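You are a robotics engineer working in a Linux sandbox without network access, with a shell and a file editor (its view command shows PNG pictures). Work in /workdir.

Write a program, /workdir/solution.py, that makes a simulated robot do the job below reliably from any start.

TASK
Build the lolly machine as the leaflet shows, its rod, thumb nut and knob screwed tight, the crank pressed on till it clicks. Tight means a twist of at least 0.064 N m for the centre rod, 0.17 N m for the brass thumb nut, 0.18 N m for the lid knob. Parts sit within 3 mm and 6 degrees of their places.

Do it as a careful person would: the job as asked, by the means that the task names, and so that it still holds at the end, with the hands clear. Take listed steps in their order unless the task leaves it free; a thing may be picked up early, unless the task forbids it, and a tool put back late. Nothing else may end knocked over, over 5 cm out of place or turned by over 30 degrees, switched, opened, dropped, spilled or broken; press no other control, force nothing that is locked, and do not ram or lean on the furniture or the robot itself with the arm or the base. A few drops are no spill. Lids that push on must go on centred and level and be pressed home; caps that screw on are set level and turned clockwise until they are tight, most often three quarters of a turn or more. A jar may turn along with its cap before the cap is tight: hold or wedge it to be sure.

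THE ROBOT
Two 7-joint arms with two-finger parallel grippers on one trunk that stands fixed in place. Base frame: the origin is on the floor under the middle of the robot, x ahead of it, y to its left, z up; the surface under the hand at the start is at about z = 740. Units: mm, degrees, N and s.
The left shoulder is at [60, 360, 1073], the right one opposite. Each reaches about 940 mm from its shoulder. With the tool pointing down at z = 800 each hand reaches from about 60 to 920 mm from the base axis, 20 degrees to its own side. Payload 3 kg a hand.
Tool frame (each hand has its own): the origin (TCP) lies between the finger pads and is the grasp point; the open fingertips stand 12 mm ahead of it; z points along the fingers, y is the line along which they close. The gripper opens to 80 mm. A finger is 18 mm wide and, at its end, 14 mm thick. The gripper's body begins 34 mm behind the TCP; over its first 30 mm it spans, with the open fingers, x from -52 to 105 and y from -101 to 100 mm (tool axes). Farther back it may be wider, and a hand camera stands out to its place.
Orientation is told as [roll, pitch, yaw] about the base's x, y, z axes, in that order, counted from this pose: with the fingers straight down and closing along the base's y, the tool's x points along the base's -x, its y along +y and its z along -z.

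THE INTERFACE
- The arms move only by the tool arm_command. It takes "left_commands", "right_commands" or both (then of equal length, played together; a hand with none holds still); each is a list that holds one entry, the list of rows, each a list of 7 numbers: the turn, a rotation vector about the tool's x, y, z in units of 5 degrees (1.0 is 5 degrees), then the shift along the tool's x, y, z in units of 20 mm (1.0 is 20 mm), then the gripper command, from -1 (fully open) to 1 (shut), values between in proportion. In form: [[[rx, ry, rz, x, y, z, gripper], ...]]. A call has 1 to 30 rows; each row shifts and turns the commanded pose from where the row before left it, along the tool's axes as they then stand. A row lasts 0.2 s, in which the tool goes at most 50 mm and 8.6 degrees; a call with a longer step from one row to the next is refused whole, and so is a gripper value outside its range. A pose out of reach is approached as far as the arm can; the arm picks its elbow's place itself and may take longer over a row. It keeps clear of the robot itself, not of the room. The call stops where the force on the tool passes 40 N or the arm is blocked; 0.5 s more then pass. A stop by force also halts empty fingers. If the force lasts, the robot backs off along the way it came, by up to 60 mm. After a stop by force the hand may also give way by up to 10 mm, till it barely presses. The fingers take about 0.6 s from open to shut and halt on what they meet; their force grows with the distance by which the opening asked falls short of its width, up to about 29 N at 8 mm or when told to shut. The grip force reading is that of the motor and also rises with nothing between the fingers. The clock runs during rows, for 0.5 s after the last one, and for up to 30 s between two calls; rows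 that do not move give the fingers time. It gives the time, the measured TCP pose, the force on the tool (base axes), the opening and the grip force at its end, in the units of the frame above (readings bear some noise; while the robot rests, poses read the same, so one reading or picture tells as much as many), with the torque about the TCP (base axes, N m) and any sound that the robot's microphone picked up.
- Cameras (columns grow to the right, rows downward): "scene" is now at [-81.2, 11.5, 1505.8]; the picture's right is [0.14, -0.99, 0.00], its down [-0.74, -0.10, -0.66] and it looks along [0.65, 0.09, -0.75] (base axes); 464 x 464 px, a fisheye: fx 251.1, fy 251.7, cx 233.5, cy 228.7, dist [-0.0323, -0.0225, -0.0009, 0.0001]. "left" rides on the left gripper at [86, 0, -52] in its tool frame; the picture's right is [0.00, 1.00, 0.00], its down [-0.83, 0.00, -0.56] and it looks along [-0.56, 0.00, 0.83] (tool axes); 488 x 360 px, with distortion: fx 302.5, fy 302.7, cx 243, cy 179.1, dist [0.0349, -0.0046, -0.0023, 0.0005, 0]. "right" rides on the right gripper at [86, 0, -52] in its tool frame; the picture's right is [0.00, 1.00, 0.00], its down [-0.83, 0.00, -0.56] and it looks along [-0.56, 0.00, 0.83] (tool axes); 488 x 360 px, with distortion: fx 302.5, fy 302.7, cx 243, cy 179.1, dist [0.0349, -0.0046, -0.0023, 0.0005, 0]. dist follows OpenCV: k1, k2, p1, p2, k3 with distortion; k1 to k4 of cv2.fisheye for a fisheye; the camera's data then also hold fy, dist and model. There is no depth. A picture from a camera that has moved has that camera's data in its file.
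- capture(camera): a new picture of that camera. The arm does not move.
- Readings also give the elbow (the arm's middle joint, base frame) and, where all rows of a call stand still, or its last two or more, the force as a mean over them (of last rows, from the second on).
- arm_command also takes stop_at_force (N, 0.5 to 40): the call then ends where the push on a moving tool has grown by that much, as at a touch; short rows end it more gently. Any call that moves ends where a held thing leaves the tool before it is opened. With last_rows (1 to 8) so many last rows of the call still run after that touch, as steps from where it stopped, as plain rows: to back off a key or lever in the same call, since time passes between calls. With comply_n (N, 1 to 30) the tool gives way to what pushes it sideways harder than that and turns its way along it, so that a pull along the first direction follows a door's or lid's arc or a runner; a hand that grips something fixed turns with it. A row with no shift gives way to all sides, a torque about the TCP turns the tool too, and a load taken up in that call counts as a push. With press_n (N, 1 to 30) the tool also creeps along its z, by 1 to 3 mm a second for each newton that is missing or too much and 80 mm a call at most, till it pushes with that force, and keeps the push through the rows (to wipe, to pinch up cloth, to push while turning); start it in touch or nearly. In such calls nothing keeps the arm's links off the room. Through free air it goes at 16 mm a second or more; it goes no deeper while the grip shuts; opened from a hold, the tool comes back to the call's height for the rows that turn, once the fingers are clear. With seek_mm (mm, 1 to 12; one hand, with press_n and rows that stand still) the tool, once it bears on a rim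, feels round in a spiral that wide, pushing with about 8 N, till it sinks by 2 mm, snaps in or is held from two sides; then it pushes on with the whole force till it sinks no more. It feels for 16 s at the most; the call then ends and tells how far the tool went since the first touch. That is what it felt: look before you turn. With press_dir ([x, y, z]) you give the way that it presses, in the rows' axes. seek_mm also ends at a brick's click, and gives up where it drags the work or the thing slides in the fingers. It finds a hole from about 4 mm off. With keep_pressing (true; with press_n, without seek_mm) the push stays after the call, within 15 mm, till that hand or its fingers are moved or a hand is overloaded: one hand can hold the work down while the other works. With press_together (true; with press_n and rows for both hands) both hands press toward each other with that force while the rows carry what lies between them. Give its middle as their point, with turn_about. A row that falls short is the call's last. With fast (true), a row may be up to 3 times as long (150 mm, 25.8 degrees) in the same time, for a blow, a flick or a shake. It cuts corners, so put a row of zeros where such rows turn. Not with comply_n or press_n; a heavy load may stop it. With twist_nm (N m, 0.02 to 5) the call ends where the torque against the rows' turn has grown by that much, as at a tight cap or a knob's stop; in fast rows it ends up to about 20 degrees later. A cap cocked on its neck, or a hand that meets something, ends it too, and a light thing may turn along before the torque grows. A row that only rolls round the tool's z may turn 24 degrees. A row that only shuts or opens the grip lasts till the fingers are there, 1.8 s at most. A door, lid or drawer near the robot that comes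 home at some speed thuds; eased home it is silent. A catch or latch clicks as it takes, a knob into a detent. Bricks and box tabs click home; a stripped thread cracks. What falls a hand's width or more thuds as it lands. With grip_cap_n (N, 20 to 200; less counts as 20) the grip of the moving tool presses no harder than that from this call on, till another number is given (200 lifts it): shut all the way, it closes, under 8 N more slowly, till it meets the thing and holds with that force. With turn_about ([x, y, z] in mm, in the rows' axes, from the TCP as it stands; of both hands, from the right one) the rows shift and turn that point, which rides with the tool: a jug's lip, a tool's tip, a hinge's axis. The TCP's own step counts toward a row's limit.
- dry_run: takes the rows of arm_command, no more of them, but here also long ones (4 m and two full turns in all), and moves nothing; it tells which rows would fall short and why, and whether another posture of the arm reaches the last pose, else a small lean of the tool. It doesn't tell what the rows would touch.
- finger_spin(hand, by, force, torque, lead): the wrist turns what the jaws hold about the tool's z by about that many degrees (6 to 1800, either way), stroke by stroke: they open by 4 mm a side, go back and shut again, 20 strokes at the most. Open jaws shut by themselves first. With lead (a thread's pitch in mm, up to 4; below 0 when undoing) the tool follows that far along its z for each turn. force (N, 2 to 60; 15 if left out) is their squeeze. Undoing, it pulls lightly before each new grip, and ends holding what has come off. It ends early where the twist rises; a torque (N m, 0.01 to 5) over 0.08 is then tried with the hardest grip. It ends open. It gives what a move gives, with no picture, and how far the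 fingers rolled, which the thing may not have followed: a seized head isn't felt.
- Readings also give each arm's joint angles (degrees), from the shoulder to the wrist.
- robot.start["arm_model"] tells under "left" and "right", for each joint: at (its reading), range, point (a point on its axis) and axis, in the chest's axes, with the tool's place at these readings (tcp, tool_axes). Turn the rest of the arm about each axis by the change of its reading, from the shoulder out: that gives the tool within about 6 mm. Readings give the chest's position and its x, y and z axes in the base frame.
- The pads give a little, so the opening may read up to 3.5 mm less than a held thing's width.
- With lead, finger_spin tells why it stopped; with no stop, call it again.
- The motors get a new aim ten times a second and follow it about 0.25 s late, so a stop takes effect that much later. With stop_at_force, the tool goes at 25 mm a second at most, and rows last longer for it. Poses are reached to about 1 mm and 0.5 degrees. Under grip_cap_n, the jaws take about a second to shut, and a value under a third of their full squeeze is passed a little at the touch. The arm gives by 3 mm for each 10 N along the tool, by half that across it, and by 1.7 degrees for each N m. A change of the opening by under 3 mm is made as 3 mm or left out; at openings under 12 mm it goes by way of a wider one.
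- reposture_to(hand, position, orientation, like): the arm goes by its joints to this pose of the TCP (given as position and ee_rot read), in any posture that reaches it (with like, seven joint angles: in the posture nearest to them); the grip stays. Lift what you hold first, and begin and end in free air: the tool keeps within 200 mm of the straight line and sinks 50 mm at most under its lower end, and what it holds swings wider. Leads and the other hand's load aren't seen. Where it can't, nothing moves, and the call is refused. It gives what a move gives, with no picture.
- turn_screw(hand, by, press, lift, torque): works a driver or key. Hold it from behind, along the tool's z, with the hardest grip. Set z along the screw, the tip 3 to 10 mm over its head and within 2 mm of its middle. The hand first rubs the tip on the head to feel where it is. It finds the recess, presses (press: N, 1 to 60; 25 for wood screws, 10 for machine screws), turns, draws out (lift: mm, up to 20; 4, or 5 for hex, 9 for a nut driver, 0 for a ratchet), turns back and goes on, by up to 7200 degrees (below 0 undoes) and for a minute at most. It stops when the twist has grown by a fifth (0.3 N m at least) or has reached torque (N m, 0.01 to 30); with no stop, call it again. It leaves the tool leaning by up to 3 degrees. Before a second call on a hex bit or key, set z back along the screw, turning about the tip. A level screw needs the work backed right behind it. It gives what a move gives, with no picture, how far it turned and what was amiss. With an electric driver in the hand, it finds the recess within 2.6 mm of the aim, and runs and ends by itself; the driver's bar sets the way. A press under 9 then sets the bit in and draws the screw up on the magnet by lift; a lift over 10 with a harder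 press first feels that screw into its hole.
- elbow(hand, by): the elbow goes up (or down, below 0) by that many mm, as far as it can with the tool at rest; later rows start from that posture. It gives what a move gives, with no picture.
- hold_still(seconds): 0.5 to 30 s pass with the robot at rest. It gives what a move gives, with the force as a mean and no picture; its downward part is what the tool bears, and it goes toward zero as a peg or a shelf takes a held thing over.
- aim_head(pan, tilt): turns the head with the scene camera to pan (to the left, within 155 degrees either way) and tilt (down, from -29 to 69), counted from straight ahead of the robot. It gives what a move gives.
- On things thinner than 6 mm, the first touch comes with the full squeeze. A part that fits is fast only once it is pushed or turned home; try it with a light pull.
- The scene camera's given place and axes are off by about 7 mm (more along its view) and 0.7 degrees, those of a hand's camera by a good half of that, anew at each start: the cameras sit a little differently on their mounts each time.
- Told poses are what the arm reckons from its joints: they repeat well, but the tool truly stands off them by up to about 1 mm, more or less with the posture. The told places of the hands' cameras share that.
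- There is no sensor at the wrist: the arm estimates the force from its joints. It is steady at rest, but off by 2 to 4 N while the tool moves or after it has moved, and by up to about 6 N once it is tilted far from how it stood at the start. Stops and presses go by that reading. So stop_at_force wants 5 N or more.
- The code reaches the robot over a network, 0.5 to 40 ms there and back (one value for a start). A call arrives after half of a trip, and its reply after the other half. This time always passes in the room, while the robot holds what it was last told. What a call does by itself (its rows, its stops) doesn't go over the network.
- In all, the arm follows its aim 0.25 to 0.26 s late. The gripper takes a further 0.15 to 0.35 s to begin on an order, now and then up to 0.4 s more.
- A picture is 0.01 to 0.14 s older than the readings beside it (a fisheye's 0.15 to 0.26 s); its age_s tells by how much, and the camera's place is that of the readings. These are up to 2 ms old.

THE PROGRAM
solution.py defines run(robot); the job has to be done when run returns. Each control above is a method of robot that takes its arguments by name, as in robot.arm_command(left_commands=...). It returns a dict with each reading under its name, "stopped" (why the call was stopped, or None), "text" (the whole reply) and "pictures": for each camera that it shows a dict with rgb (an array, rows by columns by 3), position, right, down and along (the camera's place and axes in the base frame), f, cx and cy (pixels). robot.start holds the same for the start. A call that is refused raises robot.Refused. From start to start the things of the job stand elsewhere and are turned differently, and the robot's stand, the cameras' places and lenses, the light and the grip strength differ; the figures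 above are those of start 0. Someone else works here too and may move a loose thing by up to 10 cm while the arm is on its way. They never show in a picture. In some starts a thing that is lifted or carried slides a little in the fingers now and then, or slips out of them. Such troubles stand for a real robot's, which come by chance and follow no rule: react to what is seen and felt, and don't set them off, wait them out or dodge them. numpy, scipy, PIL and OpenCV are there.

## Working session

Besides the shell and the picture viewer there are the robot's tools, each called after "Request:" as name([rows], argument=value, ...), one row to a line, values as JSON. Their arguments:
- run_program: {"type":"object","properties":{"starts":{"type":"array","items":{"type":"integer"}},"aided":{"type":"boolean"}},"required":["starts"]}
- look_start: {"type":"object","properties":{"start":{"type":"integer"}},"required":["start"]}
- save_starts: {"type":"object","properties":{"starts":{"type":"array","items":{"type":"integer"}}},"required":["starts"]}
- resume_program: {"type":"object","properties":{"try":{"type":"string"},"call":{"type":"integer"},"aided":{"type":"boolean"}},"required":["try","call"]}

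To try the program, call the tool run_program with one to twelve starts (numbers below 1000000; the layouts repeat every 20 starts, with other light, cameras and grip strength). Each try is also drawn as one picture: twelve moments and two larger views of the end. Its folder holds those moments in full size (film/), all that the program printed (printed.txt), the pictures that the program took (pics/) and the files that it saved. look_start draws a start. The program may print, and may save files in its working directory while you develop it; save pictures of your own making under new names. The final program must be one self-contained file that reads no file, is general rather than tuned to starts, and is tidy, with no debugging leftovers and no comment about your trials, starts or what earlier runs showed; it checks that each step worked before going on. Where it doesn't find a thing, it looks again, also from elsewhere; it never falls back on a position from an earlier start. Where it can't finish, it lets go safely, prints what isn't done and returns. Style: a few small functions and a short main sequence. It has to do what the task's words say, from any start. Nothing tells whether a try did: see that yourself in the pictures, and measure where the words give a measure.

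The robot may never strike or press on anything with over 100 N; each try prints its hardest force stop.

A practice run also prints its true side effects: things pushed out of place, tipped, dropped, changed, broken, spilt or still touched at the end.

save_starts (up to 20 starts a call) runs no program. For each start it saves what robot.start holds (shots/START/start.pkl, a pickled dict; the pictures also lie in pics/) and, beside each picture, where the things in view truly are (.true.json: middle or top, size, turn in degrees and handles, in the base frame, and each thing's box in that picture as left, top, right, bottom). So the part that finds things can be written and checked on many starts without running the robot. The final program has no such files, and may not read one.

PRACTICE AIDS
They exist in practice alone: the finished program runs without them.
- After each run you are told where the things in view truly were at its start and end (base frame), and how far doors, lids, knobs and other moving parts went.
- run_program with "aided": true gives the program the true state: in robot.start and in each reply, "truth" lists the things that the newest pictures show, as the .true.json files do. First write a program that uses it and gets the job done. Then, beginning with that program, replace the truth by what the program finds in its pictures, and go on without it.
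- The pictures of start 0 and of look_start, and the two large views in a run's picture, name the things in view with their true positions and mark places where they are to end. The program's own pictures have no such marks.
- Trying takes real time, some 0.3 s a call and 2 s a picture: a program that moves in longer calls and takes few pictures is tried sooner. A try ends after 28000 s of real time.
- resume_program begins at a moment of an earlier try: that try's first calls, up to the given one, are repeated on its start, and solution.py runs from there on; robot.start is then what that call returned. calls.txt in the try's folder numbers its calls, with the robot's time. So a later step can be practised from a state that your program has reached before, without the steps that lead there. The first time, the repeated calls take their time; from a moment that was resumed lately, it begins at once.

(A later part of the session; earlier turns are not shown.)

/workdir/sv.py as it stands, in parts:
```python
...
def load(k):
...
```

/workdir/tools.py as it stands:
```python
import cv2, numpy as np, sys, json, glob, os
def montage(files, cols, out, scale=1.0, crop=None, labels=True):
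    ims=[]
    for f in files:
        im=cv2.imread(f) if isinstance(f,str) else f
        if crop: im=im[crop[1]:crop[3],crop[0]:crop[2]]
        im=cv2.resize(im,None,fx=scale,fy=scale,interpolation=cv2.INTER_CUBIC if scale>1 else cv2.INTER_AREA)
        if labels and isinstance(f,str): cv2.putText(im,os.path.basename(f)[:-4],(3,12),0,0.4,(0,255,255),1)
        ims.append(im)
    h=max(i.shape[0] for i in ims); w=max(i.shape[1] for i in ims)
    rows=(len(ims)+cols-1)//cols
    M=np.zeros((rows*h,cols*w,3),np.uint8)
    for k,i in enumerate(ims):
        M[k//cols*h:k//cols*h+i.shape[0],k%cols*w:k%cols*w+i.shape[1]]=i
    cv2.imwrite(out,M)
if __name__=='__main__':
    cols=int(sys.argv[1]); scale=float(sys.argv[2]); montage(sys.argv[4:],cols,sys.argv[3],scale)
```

```bash
cd /workdir && cat src/h_locate.py src/e_arm.py
```

```text
def resting(name, lean):
    """The pose of a thing that lies on the floor of its frame, turned by `lean`, with its middle over the origin."""
    shape = SHAPES[name]
    return shift(*-carry(lean, shape.middle)[:2], -carry(lean, shape.hull)[:, 2].min()) @ lean


def upright(name):
    return resting(name, turn(x={'chute': 16, 'crank': 14, 'coin': 49}.get(name, 0)))


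def alike(pose, other, degrees=12):
    """Whether two poses have the same side up."""
    return pose[2, :3] @ other[2, :3] > np.cos(np.radians(degrees))


def comes_to_rest(name, up):
    """The side of a part that ends up on top when it is let go with the given side up."""
    around = SHAPES[name].hull - SHAPES[name].scatter(3000).mean(0)
    for steps in np.random.default_rng(0).normal(0, 0.015, (100, 80, 3)):
        ups = np.r_[[up], unit(up + steps)]
        up = ups[(ups @ around.T).min(1).argmax()]
    return up


@functools.cache
def leans_of(name):
    """The ways in which a part can come to rest, upright first and then the likeliest."""
    leans = []
    for up in unit(np.random.default_rng(0).normal(size=(60, 3))):
        x, y, z = comes_to_rest(name, up)
        z = abs(z) if name in REVERSIBLE else z
        roll, pitch = np.degrees((np.arcsin(x), np.arctan2(y, z)) if name in KEYED else (0, np.arccos(z)))
        leans.append(resting(name, turn(y=-roll) @ turn(x=pitch)))
    leans = sorted(leans, key=lambda lean: -sum(alike(lean, other) for other in leans))
    leans = [upright(name), *leans, *[resting(name, turn(x=90))] * (name not in KEYED)]
    return [lean for k, lean in enumerate(leans) if not any(alike(lean, other) for other in leans[:k])]


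def has_heading(name, pose):
    return name in KEYED or abs(pose[2, 2]) < 0.99


def centre(name, pose):
    return carry(pose, SHAPES[name].middle)


@functools.cache
def colour_probes(name, up):
    """Points on the top of a thing that lies with the given side up, and as many just around it."""
    shape, up = SHAPES[name], unit(np.array(up))
    count, margin = int(30 + shape.radius / 2), min(0.3 * shape.radius, 40)
    top = shape.scatter(8 * count, up)
    around = top + margin * unit(np.cross(np.random.default_rng(1).normal(size=top.shape), up))
    outward = ((around - top) * (top - shape.middle)).sum(1) > 0
    apart = np.linalg.norm(np.cross(around[:, None] - top, up), axis=2).min(1) * outward
    return np.r_[top[:count], around[np.argsort(-apart)[:count]]]


def others_than(bench, name):
    return bench.shapes([name, *{'holder': SLOTS, 'body': bench.built}.get(name, ())])


def colour_maps(bench, views, name):
    return [(view, view.colours_without(others_than(bench, name))) for view in views]


def colour_counts(maps, name, poses):
    """For poses with the same side up: how many probes show the thing's colour and how many don't, on it and around it."""
    probes = colour_probes(name, tuple(poses[0, 2, :3].round(1)))
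    points = probes @ poses[:, :3, :3].transpose(0, 2, 1) + poses[:, None, :3, 3]
    own, other = np.zeros((2, len(poses), 2))
    for view, colours in maps:
        column, row = np.moveaxis(np.clip(view.project(points) + 0.5, 0, view.size - 1).astype(int), -1, 0)
        seen = colours[row, column].reshape(len(poses), 2, -1)
        own += (seen == COLOURS[name]).sum(2)
        other += 0.7 * (seen == BARE).sum(2) + 0.3 * ((seen != UNSEEN) & (seen != COLOURS[name])).sum(2)
    return own, other


def colour_match(maps, name, poses):
    own, other = colour_counts(maps, name, poses)
    return own[:, 0] / (own + other + 5)[:, 0] - (own[:, 1] + 3) / (own + other + 3)[:, 1]


def likely_poses(maps, name, leans):
    """Rough poses on the table, all unlike each other, where a thing's colour and size fit best."""
    shape, kernel = SHAPES[name], np.ones((7, 7))
    step = min(shape.radius / 4, 20)
    cells = np.stack(np.meshgrid(np.arange(150, 1100, step), span(700, step), TABLE + centre(name, leans[0])[2]), -1)[:, :, 0]
    votes = np.zeros(cells.shape[:2])
    for view, colours in maps:
        seen = cv2.remap(colours, view.project(cells).astype(np.float32), None, cv2.INTER_NEAREST, borderValue=UNSEEN)
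        votes += cv2.dilate(1.0 * (seen == COLOURS[name]), kernel) - cv2.erode(1.0 * (seen == BARE), kernel)
    cells = cells[votes > (-1 if name == 'leaflet' else 0)]
    if not len(cells):
        return []
    spots = np.tile(shift(z=TABLE), (len(cells), 1, 1))
    spots[:, :2, 3] = cells[:, :2]
    yaws = span(40, 20) - 90 if name == 'leaflet' else range(0, 360, 20)
    groups = [spots @ turn(z=yaw) @ lean for lean in leans for yaw in (yaws if has_heading(name, lean) else [0])]
    match, found = np.concatenate([colour_match(maps, name, group) for group in groups]), []
    poses = np.concatenate(groups)[np.argsort(-match)[:(match > max(0.1, match.max() - 0.25)).sum()]]
    probes = np.c_[shape.middle + shape.radius * np.eye(3), np.ones(3)].T
    while len(poses) and len(found) < 4 * len(groups) ** 0.5:
        found.append(poses[0])
        poses = poses[np.linalg.norm((poses - poses[0]) @ probes, axis=1).max(1) > 0.3 * shape.radius]
    return found


def snap_to_edges(views, name, pose, scale):
    """The best (match, pose) among poses on the table around a rough one."""
    about, reach = shift(*centre(name, pose)), scale * min(SHAPES[name].radius / 4, 20)
    yaws = scale * span(10, 5) if has_heading(name, pose) else [0]
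    trials = about @ grid(*[span(reach, reach / 3)] * 2, [0], [0], [0], yaws) @ inv(about) @ pose
    blurs = [max(1.5, reach / 4 * view.focal[0] / np.linalg.norm((view.camera - about)[:3, 3])) for view in views]
    match = share([view.edge_match(SHAPES[name], pose, trials, blur) for view, blur in zip(views, blurs)])
    return match.max(), trials[match.argmax()]


def locate(bench, views, name, leans):
    """The best (score, pose) of a thing on the table; a score over 1 leaves no doubt that it is there."""
    maps = colour_maps(bench, views, name)
    rough = [snap_to_edges(views, name, pose, 1) for pose in likely_poses(maps, name, leans)]
    rough.sort(key=lambda entry: -entry[0] - colour_match(maps, name, entry[1][None])[0])
    found = [(0, None)]
    for _, pose in rough[:4 + len(leans)]:
        for scale in 1, 1 / 3:
            pose = snap_to_edges(views, name, pose, scale)[1]
        spread = (3, 3, 0.1, 0, 0, 4 * has_heading(name, pose))
        pose, edges = fit(views, SHAPES[name], pose, spread, (4, 3, 2, 2), shift(*centre(name, pose)))
        found.append((edges + colour_match(maps, name, pose[None])[0], pose))
    return max(found, key=lambda entry: entry[0])


def rough_poses(views, name, point, leans, scale):
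    """A thing near a point with each of the leans and at all headings, the best match first."""
    rough = [snap_to_edges(views, name, on_table(*point[:2], yaw) @ lean, scale)
             for lean in leans for yaw in (range(0, 360, 18) if has_heading(name, lean) else [0])]
    return [pose for _, pose in sorted(rough, key=lambda entry: -entry[0])]


def fit_resting(views, name, point, leans):
    """Fits (pose, share of edges) of a thing that rests on the table near a point."""
    for lean in leans:
        for pose in rough_poses(views, name, point, [lean], 1)[:3]:
            for scale in 1 / 2, 1 / 6:
                pose = snap_to_edges(views, name, pose, scale)[1]
            spread = (3, 3, 0.1, 0, 0, 4 * has_heading(name, lean))
            yield fit(views, SHAPES[name], pose, spread, (7, 5, 3, 2, 2), shift(*centre(name, pose)))


def fit_propped(views, name, point):
    """Fits (pose, share of edges) of a part that may lean on something; with so much freedom they count for less."""
    shape = SHAPES[name]
    leans = [shift(z=lift) @ resting(name, turn(y=roll) @ turn(x=pitch)) for lift in (2, 13)
             for roll in span(80 * (name in KEYED), 20)
             for pitch in np.arange(-180 * (name in KEYED), 181, 20 / np.cos(np.radians(roll)))]
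    for pose in rough_poses(views, name, point, leans, 1.5)[:20]:
        for scale in 1, 1 / 2, 1 / 2, 1 / 4:
            about, step = shift(*centre(name, pose)), scale * shape.radius / 16
            for nudges in grid(*[span(2 * step, step)] * 3), grid([0], [0], [0], *[scale * span(12, 6)] * 3):
                trials = about @ nudges @ inv(about) @ pose
                pose = trials[share([view.edge_match(shape, pose, trials, max(1.5, 2 * step)) for view in views]).argmax()]
        pose, edges = fit(views, shape, pose, (3, 3, 3, 4, 4, 4), (7, 5, 3, 2, 2), shift(*centre(name, pose)))
        if carry(pose, shape.hull)[:, 2].min() > TABLE - 2:
            yield pose, edges - 0.06


# ---------------------------------------------------------------- arm geometry

def hand_spheres(opening):
    """The gripper's bulk as (x, y, z, radius) in the tool frame."""
    y = opening / 2
    half = [(0, y + 7, 3, 10), (0, y + 15, -12, 11), (0, y + 19, -28, 12), (0, 16, -58, 23), (0, 48, -58, 23),
            (0, 80, -58, 23), (0, 25, -85, 32), (0, 72, -82, 31), (0, 50, -135, 36), (0, 84, -138, 33)]
    middle = [(-36, 0, -66, 25), (95, 0, -68, 21), (62, 0, -84, 18), (0, 0, -140, 50), (0, 0, -195, 55), (0, 0, -255, 55)]
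    return np.array(half + [(a, -b, c, r) for a, b, c, r in half] + middle, float)


def hand_corners(opening):
    """The points of the gripper and wrist that would meet the table first, in the tool frame."""
    quarter = np.array([(9, opening / 2 + 12, 12), (20, 104, -35), (32, 104, -100), (70, 90, -205)])
    return np.array([(-54, y, -47) for y in (-20, 20)] + [(98, y, -50) for y in (-16, 16)]
                    + [corner * (x, y, 1) for corner in quarter for x in (-1, 1) for y in (-1, 1)])


def over_table(pose, opening):
    """A tool pose, raised if need be so that the hand is clear of the table."""
    return shift(z=max(TABLE + 1.2 - carry(pose, hand_corners(opening))[:, 2].min(), 0)) @ pose


class Arm:
    """The kinematics of one arm; its methods take many postures or poses at once."""

    def __init__(self, side, start):
        model, chest = start['arm_model'][side], np.array(start['chest position'])
        self.at, self.range = np.array(model['at']), np.array(model['range'])
        self.pivots, self.axes = np.array(model['point']) + chest, unit(np.array(model['axis']))
        self.tool = shift(*(model['tcp'] + chest))
        self.tool[:3, :3] = np.transpose(model['tool_axes'])
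        self.outward = np.sign(self.pivots[0, 1])
        self.rest = tool(330, 600 * self.outward, TABLE + 300, 20 * self.outward)
        self.rest_joints = self.postures([self.rest])[0][0]
        self.rest_bulk = self.spheres(self.rest_joints[None], 80)[0]

    def links(self, joints):
        """How each link has moved from the model's posture."""
        steps = np.tile(np.eye(4), (len(joints), 7, 1, 1))
        turns = ((joints - self.at)[..., None] * self.axes).reshape(-1, 3)
        steps[..., :3, :3] = Rotation.from_rotvec(turns, degrees=True).as_matrix().reshape(-1, 7, 3, 3)
        steps[..., :3, 3] = self.pivots - np.einsum('nkij,kj->nki', steps[..., :3, :3], self.pivots)
        return np.stack(list(itertools.accumulate(np.moveaxis(steps, 1, 0), np.matmul)), 1)

    def postures(self, poses, near=None):
        """Joint angles for tool poses, elbow up or near a posture, and the degrees left to the joints' limits."""
        poses = np.array(poses)
        joints = np.zeros((len(poses), 7)) + ([0, 20, 0, 115, 0, 45, 0] if near is None else near)
        if near is None:
            wrist = poses[:, :3, 3] - 205 * poses[:, :3, 2] - self.pivots[0]
            bearing = np.degrees(np.arctan2(wrist[:, 1], wrist[:, 0]))
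            yaw = np.degrees(np.arctan2(-poses[:, 0, 1], poses[:, 1, 1]))
            joints[:, 0], joints[:, 6] = -self.outward * bearing, self.outward * (yaw - bearing)
        for _ in range(14):
            links = self.links(joints)
            tool = links[:, -1] @ self.tool
            miss = np.c_[(poses - tool)[:, :3, 3] / 300,
                         Rotation.from_matrix(poses[:, :3, :3] @ tool[:, :3, :3].transpose(0, 2, 1)).as_rotvec()]
            axes = np.einsum('nkij,kj->nki', links[..., :3, :3], self.axes)
            pivots = np.einsum('nkij,kj->nki', links[..., :3, :3], self.pivots) + links[..., :3, 3]
            slopes = np.concatenate([np.cross(axes, tool[:, None, :3, 3] - pivots) / 300, axes], -1)
            eased = slopes * np.array([1, 1, 0.15, 1, 1, 1, 1])[:, None]
            step = eased @ np.linalg.solve(slopes.transpose(0, 2, 1) @ eased + 0.002 * np.eye(6), miss[..., None])
            joints += np.degrees(step[..., 0]) / np.maximum(2 * abs(step).max(1), 1)
        if near is None:
            joints = self.range.mean(1) + wrap(joints - self.range.mean(1))
        slack = np.minimum(joints - self.range[:, 0], self.range[:, 1] - joints).min(1)
        return joints, np.where(abs(miss).max(1) < 0.005, np.minimum(slack, joints[:, 3] - 35), -99)

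    def spheres(self, joints, opening, load=()):
        """The bulk of forearm, hand and load as (x, y, z, radius) in the base frame."""
        elbow, wrist, inward = self.pivots[3], self.pivots[5], -self.outward * self.axes[5]
        forearm = np.array([(*(wrist + along * (elbow - wrist) + aside * inward), radius) for along, aside, radius in
                            [(0, 0, 62), (0, 70, 58), (0.3, 55, 62), (0.6, 0, 100), (1, 0, 120)]])
        knuckle = np.array([(*(wrist + carry(self.tool, (0, 0, -205))) / 2, 60)])
        links = self.links(joints)
        groups = [(links[:, -1] @ self.tool, np.array([*hand_spheres(opening), *load])),
                  (links[:, 5], knuckle), (links[:, 4], forearm)]
        return np.concatenate([moved_spheres(poses, local) for poses, local in groups], 1)


def moved_spheres(poses, spheres):
    centres = np.einsum('nij,kj->nki', poses[:, :3, :3], spheres[:, :3]) + poses[:, None, :3, 3]
    return np.concatenate([centres, np.broadcast_to(spheres[:, 3:], (*centres.shape[:2], 1))], -1)
```

```bash
cd /workdir && python3 - <<'E'
import glob,json,os
run='055_start282'
T={int(l.split()[0]):l.split()[1] for l in open(f'runs/{run}/calls.txt')}
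fs=sorted(glob.glob(f'runs/{run}/pics/*t.json'),key=lambda f:int(os.path.basename(f).split('_')[0]))
out=[]
for f in fs[12:]:
    d=json.load(open(f)); n=os.path.basename(f)[:-5]; out.append('%s%s'%(n.split('_')[0],n.split('_')[1][0])+str([round(x) for x in d['position']]).replace(' ',''))
print(len(out)); print(' '.join(out[:130]))
E
grep -v -e arm_command -e capture runs/055_start282/calls.txt | head -20; ls runs/055_start282/pics | grep scene.png | wc -l;  ls runs/055_start282/film
```

```text
331
059r[669,-106,977] 064r[669,-106,936] 071r[669,-106,912] 077r[675,-113,937] 086r[523,-91,1029] 092r[845,-231,840] 097r[845,-231,801] 106r[846,-231,776] 112r[515,16,915] 120r[516,17,805] 136r[505,0,912] 142r[387,-85,858] 146r[387,-85,818] 155r[389,-85,793] 161r[560,4,959] 166r[560,4,911] 189r[533,33,942] 198l[503,254,913] 202l[502,255,872] 211l[502,255,847] 216l[666,67,980] 223l[666,68,933] 243l[572,85,985] 249l[703,364,852] 253l[702,365,811] 262l[704,365,786] 267l[520,20,942] 278l[519,21,873] 300l[526,44,970] 309r[428,101,1029] 313r[426,99,990] 322r[427,99,964] 329r[674,-112,1093] 333l[596,170,938] 346r[676,-110,1088] 350l[596,169,928] 363r[675,-108,1085] 367l[596,173,925] 409r[675,-107,1085] 413l[596,173,926] 456r[672,-108,1087] 460l[594,171,927] 500r[674,-110,1087] 504l[596,169,927] 546r[676,-108,1088] 550l[596,169,926] 581r[524,-90,1028] 585r[558,95,1110] 591l[513,441,981] 596l[338,88,1041] 602r[443,-73,978] 608l[448,318,1045] 612l[353,178,1100] 619r[444,-151,1041] 623r[711,-86,1110] 629l[601,259,953] 633l[507,118,1008] 641r[597,-209,951] 645r[789,-224,1110] 651l[792,220,1111] 655l[645,-97,1111] 660l[655,135,1112] 664l[432,-60,1111] 668l[432,220,1111] 674r[692,-505,1110] 680l[698,505,1112] 687r[476,-470,1110] 693l[480,472,1112] 699r[282,-422,1110] 705l[285,426,1112] 709l[713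,78,1112] 713l[731,157,953] 717l[511,19,1008] 724r[601,-309,950] 728r[790,-224,1109] 734l[792,220,1112] 738l[650,296,953] 742l[318,45,1008] 749r[415,-104,951] 753r[463,-141,1110] 760l[655,242,952] 764l[559,103,1008] 771r[651,-226,950] 775r[611,56,1109] 781l[583,320,1039] 785l[488,179,1094] 792r[579,-150,1036] 797r[430,-224,1110] 801r[381,42,1110] 805r[690,-336,1110] 811l[697,505,1112] 817r[476,-470,1109] 823l[410,-22,1040] 827l[314,-161,1095] 834r[467,-498,1036] 840l[480,473,1111] 846r[282,-421,1110] 852l[285,425,1112] 856l[459,492,1038] 863r[235,168,1092] 867r[329,27,1036] 871r[519,-2,1028] 875r[651,39,1110] 881l[632,342,1022] 885l[530,189,1082] 891r[629,-165,1020] 895r[555,7,1029] 900r[554,95,1110] 906l[514,441,980] 910l[338,87,1041] 917r[442,-74,979] 923l[448,319,1044] 927l[353,179,1101] 933r[444,-151,1043] 938r[710,-87,1109] 942r[838,-138,1109] 948l[793,220,1112] 952l[645,-98,1111] 956l[656,136,1111] 960l[433,-60,1111] 964l[433,220,1111] 970r[692,-506,1110] 976l[698,505,1112] 983r[475,-470,1110] 989l[481,473,1110] 995r[282,-421,1109] 1001l[286,426,1112] 1008r[789,-225,1110] 1014l[792,219,1112] 1018l[765,383,1039]
169 207.5 s reposture_to
272 326.1 s reposture_to
592 641.8 s reposture_to
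707 825.3 s reposture_to
738 877.2 s reposture_to
859 1070.5 s reposture_to
1261 1677.6 s reposture_to
1556 2109.2 s reposture_to
1747 2416.2 s reposture_to
1868 2594.8 s reposture_to
1
00_0s.png
01_79s.png
02_167s.png
03_258s.png
04_401s.png
05_611s.png
06_942s.png
07_1164s.png
08_1440s.png
09_1772s.png
10_2420s.png
11_2771s.png
```

```bash
cd /workdir && P=runs/055_start282/pics; python3 tools.py 4 0.65 tmp/m.png $P/329_right.png $P/333_left.png $P/346_right.png $P/350_left.png $P/363_right.png $P/367_left.png $P/409_right.png $P/413_left.png $P/546_right.png $P/550_left.png $P/581_right.png $P/585_right.png $P/591_left.png $P/596_left.png $P/623_right.png $P/633_left.png; sed -n '278,500p' runs/055_start282/calls.txt | awk '{printf "%s:%s%s ",$1,$2,($4=="capture"?"*":"")}'
```

```text
278:334.9 279:337.0 280:337.7 281:337.7* 282:339.3 283:340.0 284:340.7 285:341.4 286:342.2 287:343.3 288:344.0 289:344.0* 290:345.4 291:349.3 292:350.1 293:351.2 294:352.5 295:353.2 296:353.2* 297:357.6 298:358.3 299:359.0 300:359.1* 301:360.1 302:360.9 303:361.6 304:362.3 305:363.0 306:363.7 307:364.4 308:365.1 309:366.3 310:367.0 311:367.7 312:367.7* 313:368.8 314:369.5 315:370.2 316:370.2* 317:371.3 318:372.0 319:372.7 320:373.4 321:374.1 322:374.8 323:375.6 324:376.4 325:378.4 326:379.1 327:379.8 328:379.8* 329:381.0 330:381.7 331:382.4 332:382.4* 333:383.5 334:384.2 335:384.9 336:385.6 337:386.4 338:387.1 339:387.8 340:388.5 341:390.1 342:390.8 343:391.5 344:392.2 345:392.9 346:393.6 347:395.5 348:396.2 349:396.9 350:397.6 351:398.3 352:399.0 353:400.6 354:401.4 355:402.1 356:402.8 357:403.5 358:404.2 359:405.9 360:406.7 361:407.4 362:408.1 363:408.9 364:410.5 365:411.2 366:411.9 367:412.6 368:413.4 369:414.1 370:415.8 371:416.5 372:417.2 373:417.2* 374:418.4 375:419.1 376:419.8 377:419.8*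 378:420.9 379:421.6 380:422.3 381:423.0 382:423.7 383:424.4 384:425.3 385:426.0 386:427.8 387:428.5 388:429.2 389:430.3 390:431.0 391:431.7 392:433.1 393:433.8 394:434.5 395:435.2 396:435.9 397:436.7 398:438.1 399:438.8 400:439.5 401:440.2 402:440.9 403:441.7 404:443.3 405:444.0 406:444.7 407:445.4 408:446.1 409:446.9 410:448.6 411:449.3 412:450.1 413:450.9 414:451.6 415:453.2 416:453.9 417:454.6 418:454.6* 419:455.8 420:456.5 421:457.2 422:457.2* 423:458.2 424:458.9 425:459.7 426:460.4 427:461.1 428:461.8 429:462.5 430:463.2 431:464.7 432:465.4 433:466.1 434:466.8 435:467.5 436:468.2 437:469.7 438:470.4 439:471.1 440:473.1 441:473.8 442:474.5 443:475.2 444:475.9 445:476.6 446:478.1 447:478.8 448:479.5 449:480.2 450:480.9 451:481.8 452:483.4 453:484.2 454:484.9 455:485.6 456:486.3 457:487.0 458:488.7 459:489.4 460:490.1 461:490.1* 462:491.3 463:492.1 464:492.8 465:492.8* 466:493.8 467:494.5 468:495.2 469:495.9 470:496.7 471:497.4 472:498.1 473:498.8 474:500.5 475:501.2 476:501.9 477:502.6 478:503.3 479:504.0 480:505.6 481:506.3 482:507.0 483:507.7 484:509.4 485:510.1 486:510.8 487:511.6 488:512.3 489:513.0 490:514.5 491:515.3 492:516.0 493:516.7 494:517.4 495:518.1 496:519.4 497:520.1 498:520.9 499:521.6 500:522.4 
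```

View /workdir/tmp/m.png

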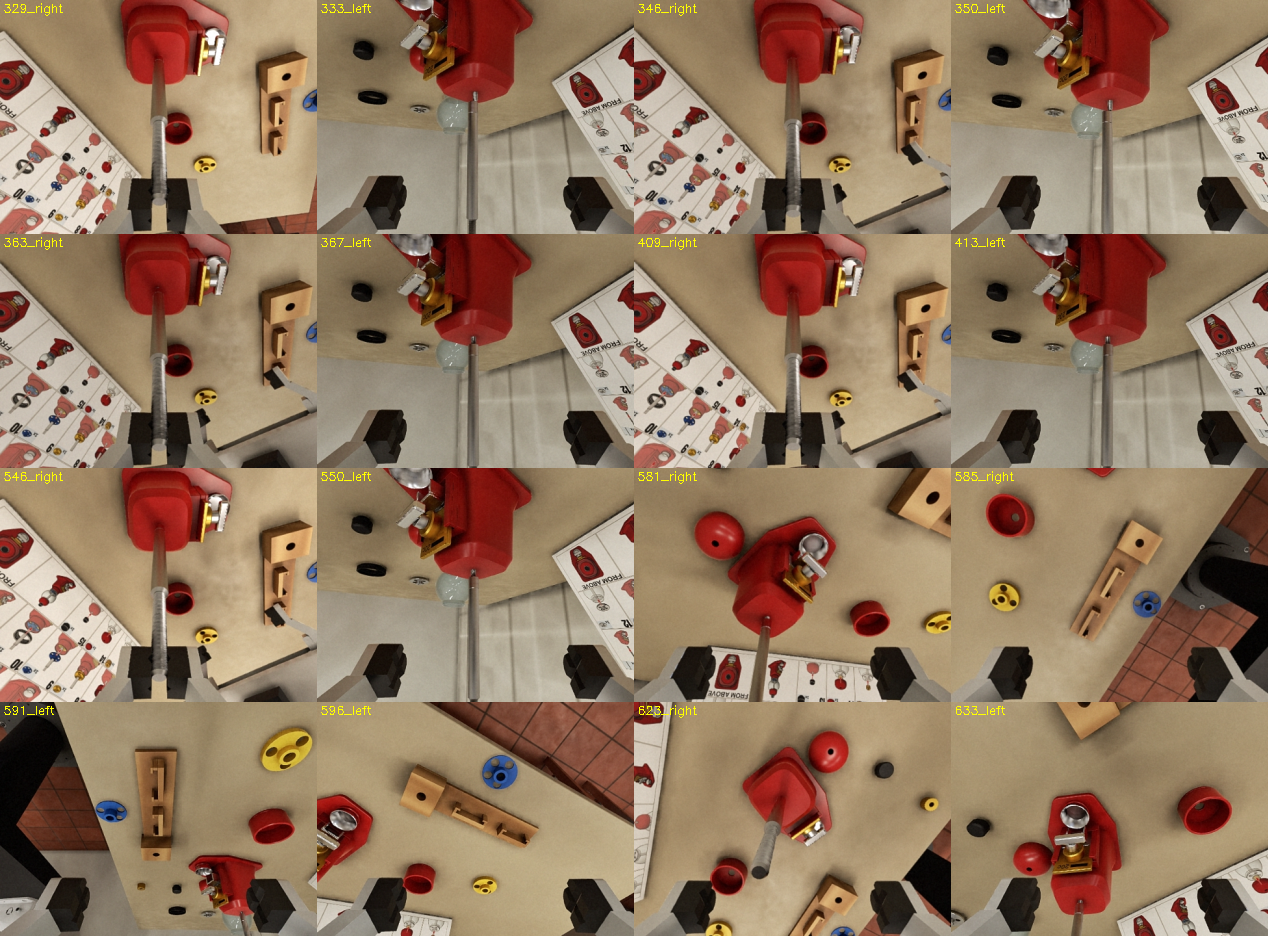

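```bash
cd /workdir && python3 - <<'E'
from tools import *
P='runs/055_start282/pics/'
montage([P+n+'_left.png' for n in ('333','350','367','413','460','504','550')],7,'tmp/a.png',4,(218,115,264,205))
montage([P+n+'_right.png' for n in ('313','322','329','346','363','409','546')],7,'tmp/b.png',1.84,(195,20,295,360))
a=cv2.imread('tmp/a.png');b=cv2.imread('tmp/b.png'); w=min(a.shape[1],b.shape[1]); cv2.imwrite('tmp/m.png',np.vstack([a[:,:w],b[:,:w]]))
E
sed -n '500,545p' runs/055_start282/calls.txt | awk '{printf "%s:%s%s ",$1,$2,($4=="capture"?"*":"")}'; echo; grep -h "fed rod" runs/05[0-4]*/log.txt | cut -c1-110 | awk '{print $6,$7,$8,$9,$10,$11,$12,$13,$14,$15,$16}' | grep -v " 3[0-9]\.[0-9]*\]" | head -90 | paste - - -
```

```text
500:522.4 501:523.1 502:524.8 503:525.5 504:526.2 505:526.2* 506:527.3 507:528.0 508:528.7 509:528.8* 510:529.8 511:530.5 512:531.2 513:532.0 514:532.7 515:533.4 516:534.1 517:534.8 518:536.5 519:537.2 520:537.9 521:538.6 522:539.3 523:540.1 524:541.8 525:542.5 526:543.2 527:543.9 528:544.6 529:546.0 530:546.8 531:547.5 532:548.9 533:552.9 534:553.6 535:555.1 536:557.4 537:558.6 538:559.3 539:559.3* 540:563.2 541:563.9 542:564.6 543:564.6* 544:570.1 545:570.8 
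0.54 5.17] [ 1.2 -0.1 -1.7] 0    	0.21 6.85] [-0.3 1.2 -0.1] 0     	-0.09 34.6 ] [1.1 0.6 0.4] 0    
0.44 -0.14 5.93] [ 1.1 -0.3 2. ] 0  	0.39 35.1 ] [ 0.2 -1.3 0.3] 0   	0.1 6.71] [-0.6 1.5 0.3] 0     
0.56 -0.41 7.67] [-1.4 -3.6 -1.7] 0    	0.66 6.16] [ 0.6 -0.2 -1.6] 0    	-0.36 6.35] [-1.9 -1.2 0.6] 0     
-0.52 6.33] [-0.8 -1.2 0.6] 0     	0.8 6.14] [-0.3 -0.5 1.5] 0     	0.4 6.35] [0. 0.1 0.6] 0     
0.43 6.33] [0.1 0.4 1.8] 0     	1.21 10.92] [ 1.1 -0.6 -1.6] 0    	1.09 0.22 11.72] [-1.2 -1.4 -3.4] 0    
0.27 5.22] [0.8 0.2 0.3] 1     	0.08 6.3 ] [ 0.7 -2.3 1.2] 0   	-0.27 6.29] [-0.2 0.1 1.3] 0     
0.71 5.74] [ 1.5 2.8 -2.3] 0    	0.71 6.66] [0.2 1. 1.7] 0     	-0.25 6.94] [-0.4 1.2 0.4] 0     
0.21 6.19] [ 0.5 -1.6 -0.2] 0    	-0.13 7.1 ] [2.3 2.1 0.4] 0    	1.02 -0.47 6.46] [ 1.1 -0.7 1.1] 0   
0.06 -0.03 6.53] [ 3.1 -0.1 -1.6] 0   	-0.58 6.8 ] [-0.3 -1.1 -1.8] 0    	0.06 7.04] [ 2.6 -0.4 1.3] 0    
-0.1 7.73] [-1.3 -0.8 1.1] 0     	1.36 -0.42 6.31] [-0.6 1.9 1.4] 0    	0.02 -0.19 5.78] [-0.6 -1.3 0.5] 0    
0.61 7.43] [-0.5 2.8 -0.3] 0     	0.81 6.14] [ 0. -1.3 2. ] 0   	0.15 -0.53 6.47] [-0.2 -1.5 -1.4] 0    
0.68 34.7 ] [ 0.4 -0.2 0.6] 0   	0.73 -0.01 5.87] [ 0.8 -3.9 2. ] 0  	0.66 6.36] [-0.6 3.1 -3.1] 0     
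-0. 6.37] [ 2.6 -0.3 -3.7] 0    	-0.2 6.49] [-0.9 0.5 -1.6] 0     	1.44 -0.41 35.3 ] [ 1.6 -0.7 -2.1] 0  
-0.14 6.51] [ 0.3 -2.2 1.4] 0    	0.84 7.17] [-1. 0.3 -1.1] 0     	0.37 -0.03 6.39] [ 1.4 -1.6 1.4] 0   
-0.17 6.16] [-1.3 0.6 1. ] 0    	1.16 6.34] [-0.4 0.2 -1. ] 0    	0.24 6.54] [-1.7 0.3 -1. ] 0    
0.52 -0.39 6.94] [-1.7 -3.7 2.1] 0    	-0.83 6.74] [-0.7 1.1 0.2] 0     	0.57 -0.01 5.95] [ 4.1 2.1 -0.9] 0   
0.52 7.13] [-1.3 -0.7 0.6] 0     	0.06 -0.92 6.38] [-1.6 1. 0.9] 0    	-1.33 6.71] [ 0.3 -0.9 2.3] 0    
0.36 6.27] [ 2.4 -1. -0.1] 0    	-0.06 6.44] [-0.7 1. -4. ] 0    	0.37 6.04] [ 1.4 -0.4 -1.3] 0    
0.03 35.2 ] [ 0.6 -0.6 0. ] 0  	0.01 -0.02 5.99] [2.3 1.2 1.4] 0    	1.48 -0.76 5.49] [ 0. -2.7 -1.1] 0   
0.57 35.1 ] [ 1.3 0.1 -0.1] 0   	-0.09 6.36] [ 0.4 -1.5 1.8] 0    	0.19 6.17] [ 1.3 -1.2 -2. ] 0   
1.04 6.96] [ 0.1 -0.9 2. ] 0   	0.03 6.46] [ 0.6 1.1 -2.1] 0    	-0.44 12.81] [1. 0.5 0.6] 0     
0.51 -0.03 6.58] [ 0.6 0.7 -0.3] 0   	-0.6 6.42] [-1.7 -1.4 0.6] 0     	-0.57 6.61] [ 0.4 -2.2 -1.8] 0    
```

View /workdir/tmp/m.png

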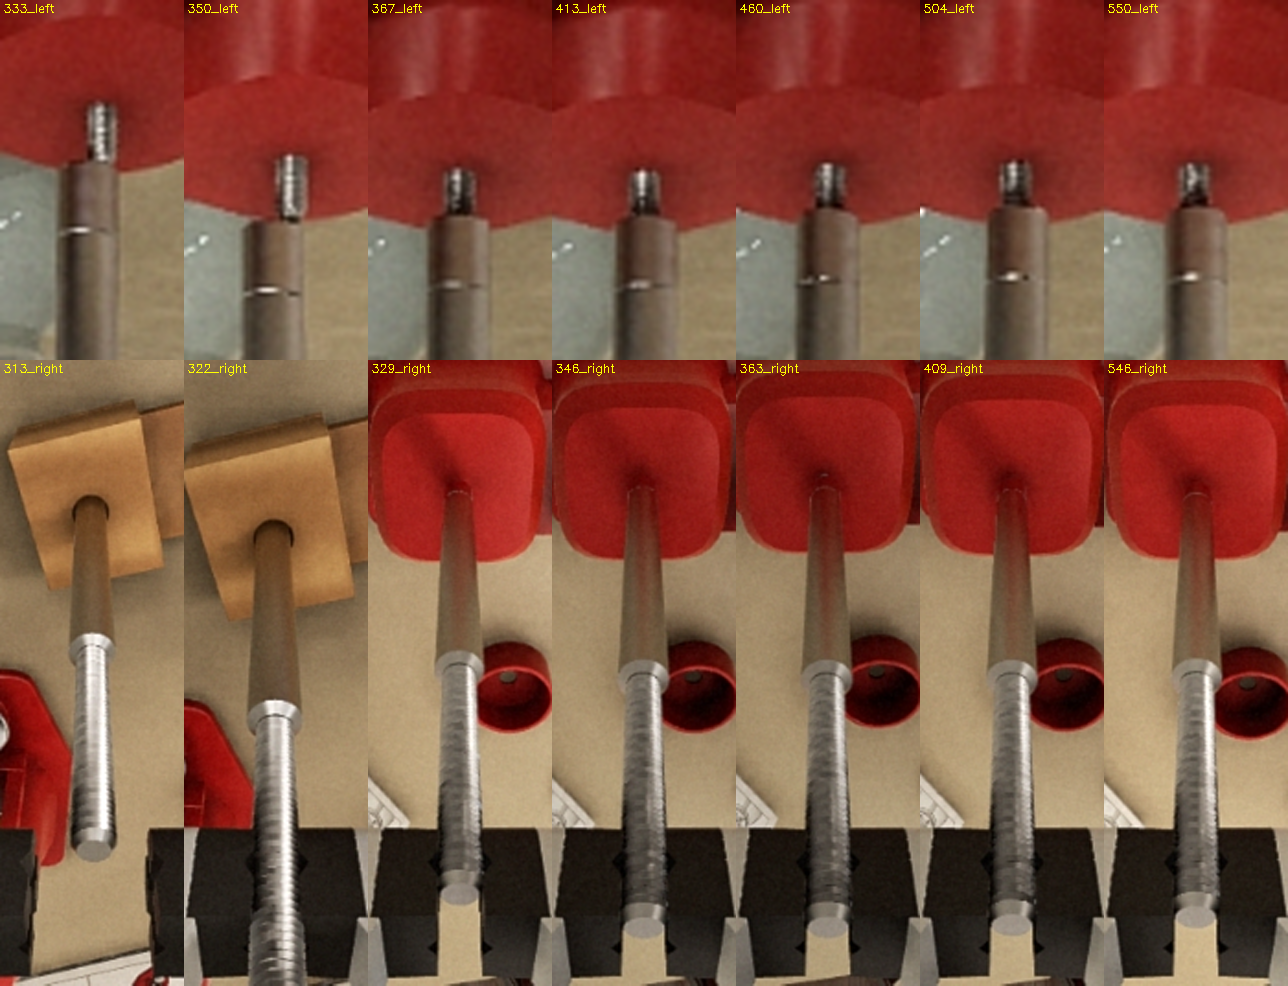

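```bash
cd /workdir && cat src/d_view.py | sed -n '1,177p'; cat dev/m1.py dev/m2.py dev/h.py
```

```text
# ---------------------------------------------------------------- pictures and edge fitting

class View:
    """A hand-camera picture with the camera's pose and the triangles that may hide things in it."""

    def __init__(self, picture, camera, blockers=()):
        self.rgb = picture['rgb']
        self.image = cv2.GaussianBlur(self.rgb.astype(np.float32), (0, 0), 0.6)
        self.focal = np.array([picture['f'], picture['fy']])
        self.centre = np.array([picture['cx'], picture['cy']])
        self.dist = np.array(picture['dist'], float)
        self.camera, self.blockers = camera, list(blockers)
        self.size = np.array(self.rgb.shape[1::-1])

    def seen_from(self, camera):
        """The same picture in another frame, with nothing in the way."""
        twin = copy.copy(self)
        twin.camera, twin.blockers = camera, []
        return twin

    def behind(self, *blockers):
        """The same picture with more (shape, pose) things in the way."""
        twin = copy.copy(self)
        twin.blockers = [*self.blockers, *blockers]
        return twin

    def lens(self, local):
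        """Pixels of points that are given in the camera's frame."""
        x, y = np.moveaxis(np.clip(local[..., :2] / np.maximum(local[..., 2:], 1e-3), -1.5, 1.5), -1, 0)
        k1, k2, p1, p2, k3 = self.dist
        rr = x * x + y * y
        scale = 1 + rr * (k1 + rr * (k2 + rr * k3))
        return np.stack([x * scale + 2 * p1 * x * y + p2 * (rr + 2 * x * x),
                         y * scale + p1 * (rr + 2 * y * y) + 2 * p2 * x * y], -1) * self.focal + self.centre

    def project(self, points):
        return self.lens(carry(inv(self.camera), points))

    def inside(self, pixels, margin=3):
        return ((pixels > margin) & (pixels < self.size - 1 - margin)).all(-1)

    def sample(self, image, pixels):
        return cv2.remap(image, pixels.astype(np.float32), None, cv2.INTER_LINEAR, borderMode=cv2.BORDER_REPLICATE)

    def colours(self):
        """Each pixel's colour class, judged against the table's own colour."""
        red, green, blue = np.moveaxis(np.log(cv2.GaussianBlur(self.image, (0, 0), 1.0) + 8), -1, 0)
        tones = np.stack([red - green, blue - green, (red + green + blue) / 3])
        tan = (abs(tones[0] - 0.14) < 0.17) & (abs(tones[1] + 0.22) < 0.1)
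        red, blue, light = tones - np.median(tones[:, tan | ~tan.any()], 1)[:, None, None]
        return np.select([red > 0.5, blue > 0.45, blue < -0.4, light < -0.75, red - blue > 0.22, blue - red > 0.13],
                         [RED, BLUE, YELLOW, BLACK, WOOD, GREY]).astype(np.uint8)

    def colours_without(self, things):
        """The colour classes on the table top, with the blockers and the given (shape, pose) things blanked out."""
        top = cv2.morphologyEx((self.colours == BARE).astype(np.uint8), cv2.MORPH_OPEN, np.ones((25, 25)))
        if top.any():
            cv2.fillConvexPoly(top, cv2.convexHull(cv2.findNonZero(top)), 1)
        colours = np.pad(np.where(top, self.colours, UNSEEN)[1:-1, 1:-1], 1, constant_values=UNSEEN)
        for shape, pose in [*self.blockers, *things]:
            local = carry(inv(self.camera) @ pose, np.r_[shape.hull, shape.points])
            if (local[:, 2] > 20).any():
                hull = cv2.convexHull(self.lens(local[local[:, 2] > 20]).astype(np.int32))
                cv2.fillConvexPoly(colours, hull, UNSEEN)
                cv2.polylines(colours, [hull], True, UNSEEN, 12 if shape is FINGER else 5)
        return colours

    def edge_points(self, shape, pose, blockers=(), most=1000):
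        """The visible edge points of a shape, with their pixels and normals; all poses are in the camera's frame."""
        points, tangents, lifted = shape.outline(pose)
        pixels = self.lens(carry(pose, points))
        seen = np.flatnonzero(self.inside(pixels))
        seen = seen[~hidden(carry(pose, lifted[seen]), [*blockers, (shape, pose)])]
        if shape.dark:  # its edges show only against something else
            seen = seen[~hidden(3 * carry(pose, lifted[seen]), [(shape, pose)])]
        seen = seen[::len(seen) // most + 1]
        run = self.lens(carry(pose, points[seen] + 0.1 * tangents[seen])) - pixels[seen]
        return points[seen], pixels[seen], unit(run[:, ::-1] * (1, -1))

    def edge_match(self, shape, pose, trials, blur=2.0):
        """How well the edges match at each trial pose, of many that look much like `pose`; all in the base frame."""
        to_camera = inv(self.camera)
        points, _, normals = self.edge_points(shape, to_camera @ pose, [(s, to_camera @ p) for s, p in self.blockers], 200)
        if not len(points):
            return np.zeros((len(trials), 0))
        local = to_camera @ trials
        pixels = self.lens((points @ local[:, :3, :3].transpose(0, 2, 1) + local[:, None, :3, 3]).astype(np.float32))
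        step = np.linalg.norm(self.sample(self.image, pixels + blur * normals)
                              - self.sample(self.image, pixels - blur * normals), axis=2)
        return step / (step + 30) * self.inside(pixels, 0)

    def count(self, shape, pose):
        """How many of a shape's edge points are in sight."""
        return self.edge_match(shape, pose, pose[None]).size

    def contrast(self, pixels, normals, reach):
        """The strength of the picture's edges at half-pixel steps along each normal."""
        steps = np.arange(-2 * reach - 2, 2 * reach + 3) / 2
        line = pixels[:, None] + steps[:, None] * normals[:, None]
        aside = (normals[:, ::-1] * (1, -1))[:, None]
        profile = sum(self.sample(self.image, line + k * aside) for k in (-1.2, 0, 1.2)) / 3
        return np.linalg.norm(profile[:, 2:] - profile[:, :-2], axis=2), steps[1:-1]

    def nearest_edges(self, pixels, normals, reach):
        """For each point the offset along its normal to the likeliest edge, and a weight from 0 to 1."""
        if not len(pixels):
            return np.zeros(0), np.zeros(0)
        strength, steps = self.contrast(pixels, normals, reach)
        before, here, after = strength[:, :-2], strength[:, 1:-1], strength[:, 2:]
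        weight = np.where((here >= before) & (here > after), here ** 2 / (here ** 2 + 7.0 ** 2), 0)
        best = (weight * here ** 0.3 * np.exp(-(steps[1:-1] / reach) ** 2)).argmax(1)
        before, here, after, weight = (v[np.arange(len(best)), best] for v in (before, here, after, weight))
        fraction = np.clip((before - after) / np.minimum(2 * (before - 2 * here + after), -1e-6), -0.5, 0.5)
        return steps[1:-1][best] + fraction / 2, weight


def adjust(scene, spread, reaches=(5, 3, 2, 2)):
    """Least-squares fit of model edges to pictures.

    scene(parameters) lists (view, shape, pose in the camera's frame); spread is each parameter's prior spread
    about 0. Returns the parameters and, for each entry, how well each of its edge points lies on an edge.
    """
    spread = np.asarray(spread, float)
    values = np.zeros(len(spread))
    for reach in reaches:
        entries = scene(values)
        poses = np.array([[pose for _, _, pose in scene(values + 0.01 * e)] for e in np.eye(len(values))])
        parts = []
        for k, (view, shape, pose) in enumerate(entries):
            blockers = [(s, inv(view.camera) @ p) for s, p in view.blockers]
            blockers += [(s, p) for v, s, p in entries if v is view and p is not pose]
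            points, pixels, normals = view.edge_points(shape, pose, blockers)
            local = carry(pose, points)
            gain = np.stack([((view.lens(local + 0.01 * e) - pixels) * normals).sum(1) for e in np.eye(3)], 1)
            lever = gain[:, :, None] * np.c_[points, np.ones(len(points))][:, None]
            slopes = lever.reshape(-1, 12) @ (poses[:, k] - pose)[:, :3].reshape(-1, 12).T * 1e4
            parts.append((*view.nearest_edges(pixels, normals, reach), slopes))
        offset, weight, slopes = map(np.concatenate, zip(*parts))
        step = np.zeros(len(values))
        for width in np.geomspace(reach / 2, reach / 4, 6):
            weighted = slopes.T * weight / (1 + ((slopes @ step - offset) / width) ** 2) ** 2
            step = np.linalg.solve(weighted @ slopes + np.diag(spread ** -2), weighted @ offset - values / spread ** 2)
        values = values + step
    return values, [w * (abs(s @ step - o) < 0.8) for o, w, s in parts]


def share(hits):
    """The share of edge points that lie on edges, over several pictures."""
    hits = np.concatenate(hits, -1)
    return hits.sum(-1) / (hits.shape[-1] + 10)


def fit(views, shape, pose, spread, reaches=(5, 3, 2, 2), about=None):
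    """Refines a shape's pose; spread holds the freedom of three shifts and three turns in the frame `about`."""
    about = pose if about is None else about
    free = np.flatnonzero(spread)

    def moved(values):
        six = np.zeros(6)
        six[free] = values
        return about @ nudge(six) @ inv(about) @ pose

    values, hits = adjust(lambda v: [(view, shape, inv(view.camera) @ moved(v)) for view in views],
                          np.asarray(spread)[free], reaches)
    return moved(values), share(hits)


def refit(views, shape, pose, spread, about, nudges):
    """Fits a shape where it should be; and, in case that it has moved, farther afield and after the likeliest nudge."""
    trials = about @ nudges @ inv(about) @ pose
    rough = trials[share([view.edge_match(shape, pose, trials) for view in views]).argmax()]
    fits = [fit(views, shape, start, spread, reaches, about)
            for start, reaches in ((pose, (3, 2, 2)), (pose, (8, 5, 3, 2, 2)), (rough, (5, 3, 2, 2)))]
    return fits[np.argmax([edges - doubt for (_, edges), doubt in zip(fits, (0, 0.02, 0.08))])]


def run(robot):
    bench=begin(robot,STATE)
    try:
        if not STATE or 'survey' in STATE: persist(bench,place_body,'body'); tell(bench,'body'); save(bench,'body')
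        for name in SEATS:
            if name not in bench.built: persist(bench,install,name); tell(bench,'body',name); save(bench,name)
        for h in bench.hands: bench.park(h)
        say('DONE')
    except Exception as t:
        import traceback
        say('FAILED',t if isinstance(t,(Trouble,Stuck)) else traceback.format_exc()); save(bench,'trouble')
        for h in bench.hands: snap(h)
        bench.hands[0].robot.capture(camera='scene'); tell(bench,[n for n in SEATS if n not in bench.built][0])
    robot.aim_head(pan=120,tilt=-20)
STATE=None

DROPS={}; RNG=np.random.default_rng(int(os.getcwd().split('start')[-1]))
_travel=Bench.travel
def travel(self,hand,goal,opening=None):
    name=hand.load
    if name and DROPS.get(name) and np.linalg.norm((goal-self.places['body'])[:2,3])<130:
        DROPS[name]-=1
        path=[hand.pose]+self.lowered(hand,*self.way(hand,goal),goal)
        k=int(RNG.uniform(0,.85)*len(path))
        if k: hand.reach(*path[1:k+1],speed=180)
        pose=hand.pose@hand.held; hand.load=None
        if hand.width>66: hand.grip(80)
        else:
            hand.opening=float(hand.width)+12
            hand.move(*path[k+1:k+3],speed=180); hand.stay(1)
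        say('DROP',name,pose[:3,3]-(0,0,740))
        raise Slip(name,hand.pose@hand.held)
    return _travel(self,hand,goal,opening)
Bench.travel=travel
def dry(bench,name):
    if DROPS.get(name): fetch(bench,name)
    make_ready(bench,name)
def run(robot):
    bench=begin(robot,STATE); ok=True
    for name in ['body',*SEATS]:
        if name in bench.built or name=='body' and STATE: continue
        DROPS[name]=int(name!='body' and RNG.random()<(P.get(name,.3) if ok else P.get(name,.3))); DEV['troubles']=2
        try:
            persist(bench,place_body if name=='body' else install if ok else dry,name); say('RESULT ok',name); save(bench,name)
        except Exception as t:
            import traceback
            ok=False; say('RESULT FAILED',name,t if isinstance(t,(Trouble,Stuck)) else traceback.format_exc()); save(bench,'trouble_'+name)
            bench.hands[0].robot.capture(camera='scene')
            for h in bench.hands:
                if h.load: h.load=None; h.grip(80)
        tell(bench,name)
    if ok: say('DONE')
    for h in bench.hands:
        with contextlib.suppress(Trouble): bench.park(h)
    robot.aim_head(pan=120,tilt=-20)
P=dict(chute=.4,coin=.4,rod=.5,globe=.4,knob=.4,nut=.4,crank=.4)
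STATE=None
import pickle,time,os,glob
np.set_printoptions(suppress=True,precision=2,linewidth=200)
NAMES={'lolly machine body':'body','catch dish':'dish','chute plate':'chute','coin mechanism':'coin','crank handle':'crank','centre rod':'rod','feed bowl':'bowl','portion rotor':'rotor','rotor guard':'guard','globe seat':'seat','clear globe':'globe','globe top plate':'plate','brass thumb nut':'nut','domed lid':'lid','lid knob':'knob','timber parts holder':'holder','lolly machine leaflet':'leaflet'}
DEV=dict(n=0,calls=0,clock=0,truth={},log=open('log.txt','a',buffering=1))
def fmt(v): return str(round(float(v),2)) if isinstance(v,(float,np.floating)) else str(v)
def say(*a): print('[%d %.0fs]'%(DEV['calls'],DEV['clock']),*map(fmt,a),file=DEV['log'])
def debug(what,name,view,items,*info):
    tag=''
    if view is not None:
        DEV['n']+=1; tag='d%03d'%DEV['n']; os.makedirs('dbg',exist_ok=True)
        pickle.dump(dict(pic=dict(rgb=view.rgb,f=view.focal[0],fy=view.focal[1],cx=view.centre[0],cy=view.centre[1],dist=view.dist),camera=view.camera,items=items,what=what,
            blockers=[('finger' if s is FINGER else ([k for k in SHAPES if SHAPES[k] is s]+['body'])[0],p) for s,p in view.blockers],truth=dict(DEV['truth'])),open('dbg/'+tag+'.pkl','wb'))
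    say(what,name,tag,*info)
    if what=='TROUBLE':
        DEV['spy'].capture(camera='scene'); DEV['troubles']=DEV.get('troubles',0)+1
        for n in SHAPES:
            if ' '+n in name and n in DEV['truth']: t=DEV['truth'][n]; say('NOW',n,t['centre'],t['yaw'],t['tilt'],'@',t['call'])
        if DEV['troubles']>9: raise Stuck('dev limit')
class Spy:
    def __init__(s,robot): s.r=robot; s.start=robot.start; s.Refused=robot.Refused
    def __getattr__(s,k):
        def f(**a):
            rep=getattr(s.r,k)(**a); DEV['calls']+=1; DEV['clock']=rep.get('clock',DEV['clock'])
            for t in rep.get('truth') or []: DEV['truth'][NAMES.get(t['name'])]={**t,'call':DEV['calls']}
            extra=[l for l in rep['text'].split('\n') if not l.startswith(('left_','right_','chest','head','clock','left joints','right joints','stops so far','hardest press'))]
            if extra and k!='capture': say('   >',k,' | '.join(extra).replace('the force on the tool changed by as much as was asked; the commanded pose now lies on the row\'s line, as far along as the tool got','TOUCH'))
            return rep
        return f
def true_pose(t):
    n=NAMES[t['name']]; c=t['centre']; b=shift(*c)@turn(z=t['yaw'])
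    if n=='body': return on_table(*c[:2],t['yaw'])@shift(0,27)
    if n=='chute': return shift(*c[:2],751.7)@turn(z=t['yaw'])@turn(x=16)@shift(0,9,-14)
    if n=='coin': return shift(*c[:2],770.5)@turn(z=t['yaw'])@turn(x=t['tilt']-90)@shift(0,10,-23)
    if n=='crank': return b@turn(x=14)@shift(0,11,0)
    if n=='rod': return shift(*c[:2],746)
    return on_table(*c[:2],t['yaw'])
def tell(bench,*names):
    for n in names:
        t=DEV['truth'].get(n)
        if t: say('TRUTH',n,carry(inv(bench.places['body']),t['centre']),'yaw',wrap(t['yaw']-yaw_of(bench.places['body'])),'tilt',t['tilt'],np.array(t['foot_top_z'])-740,'@',t['call'])
def begin(robot,state=None):
    robot=DEV['spy']=Spy(robot)
    if state:
        S=pickle.load(open(glob.glob('/workdir/runs/'+state.replace('#',os.getcwd().split('start')[-1]))[0],'rb')); robot.start={**S['start'],**{k:v for k,v in robot.start.items() if k not in('pictures','arm_model')}}; DEV['start']=S['start']
        bench=Bench(robot); bench.__dict__.update(S['bench']); DEV['calls']=S['calls']
        for h,d in zip(bench.hands,S['hands']): h.__dict__.update(d)
        return bench
    DEV['start']=robot.start; bench=Bench(robot)
    find_things(bench); save(bench,'survey')
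    k=int(os.getcwd().split('start')[-1])%20
    for n,t in pickle.load(open('/workdir/tmp/layouts.pkl','rb'))[k].items():
        e=as_six(inv(true_pose(t))@bench.places[n])
        if np.linalg.norm(e[:3])>2.5 or n in KEYED and abs(e[5])>3: say('SURVEY OFF',n,e)
    return bench
def save(bench,tag):
    bench.hands[0].call('hold_still',seconds=0.5)
    pickle.dump(dict(start=DEV['start'],bench={k:v for k,v in bench.__dict__.items() if k!='hands'},calls=DEV['calls'],hands=[{k:h.__dict__[k] for k in('mount','opening','load','held','origin','taken_at')} for h in bench.hands]),open(tag+'.pkl','wb'))
    say('SAVED',tag)
def snap(hand,what='snap',items=()):
    debug(what,'',hand.look(),list(items))
```

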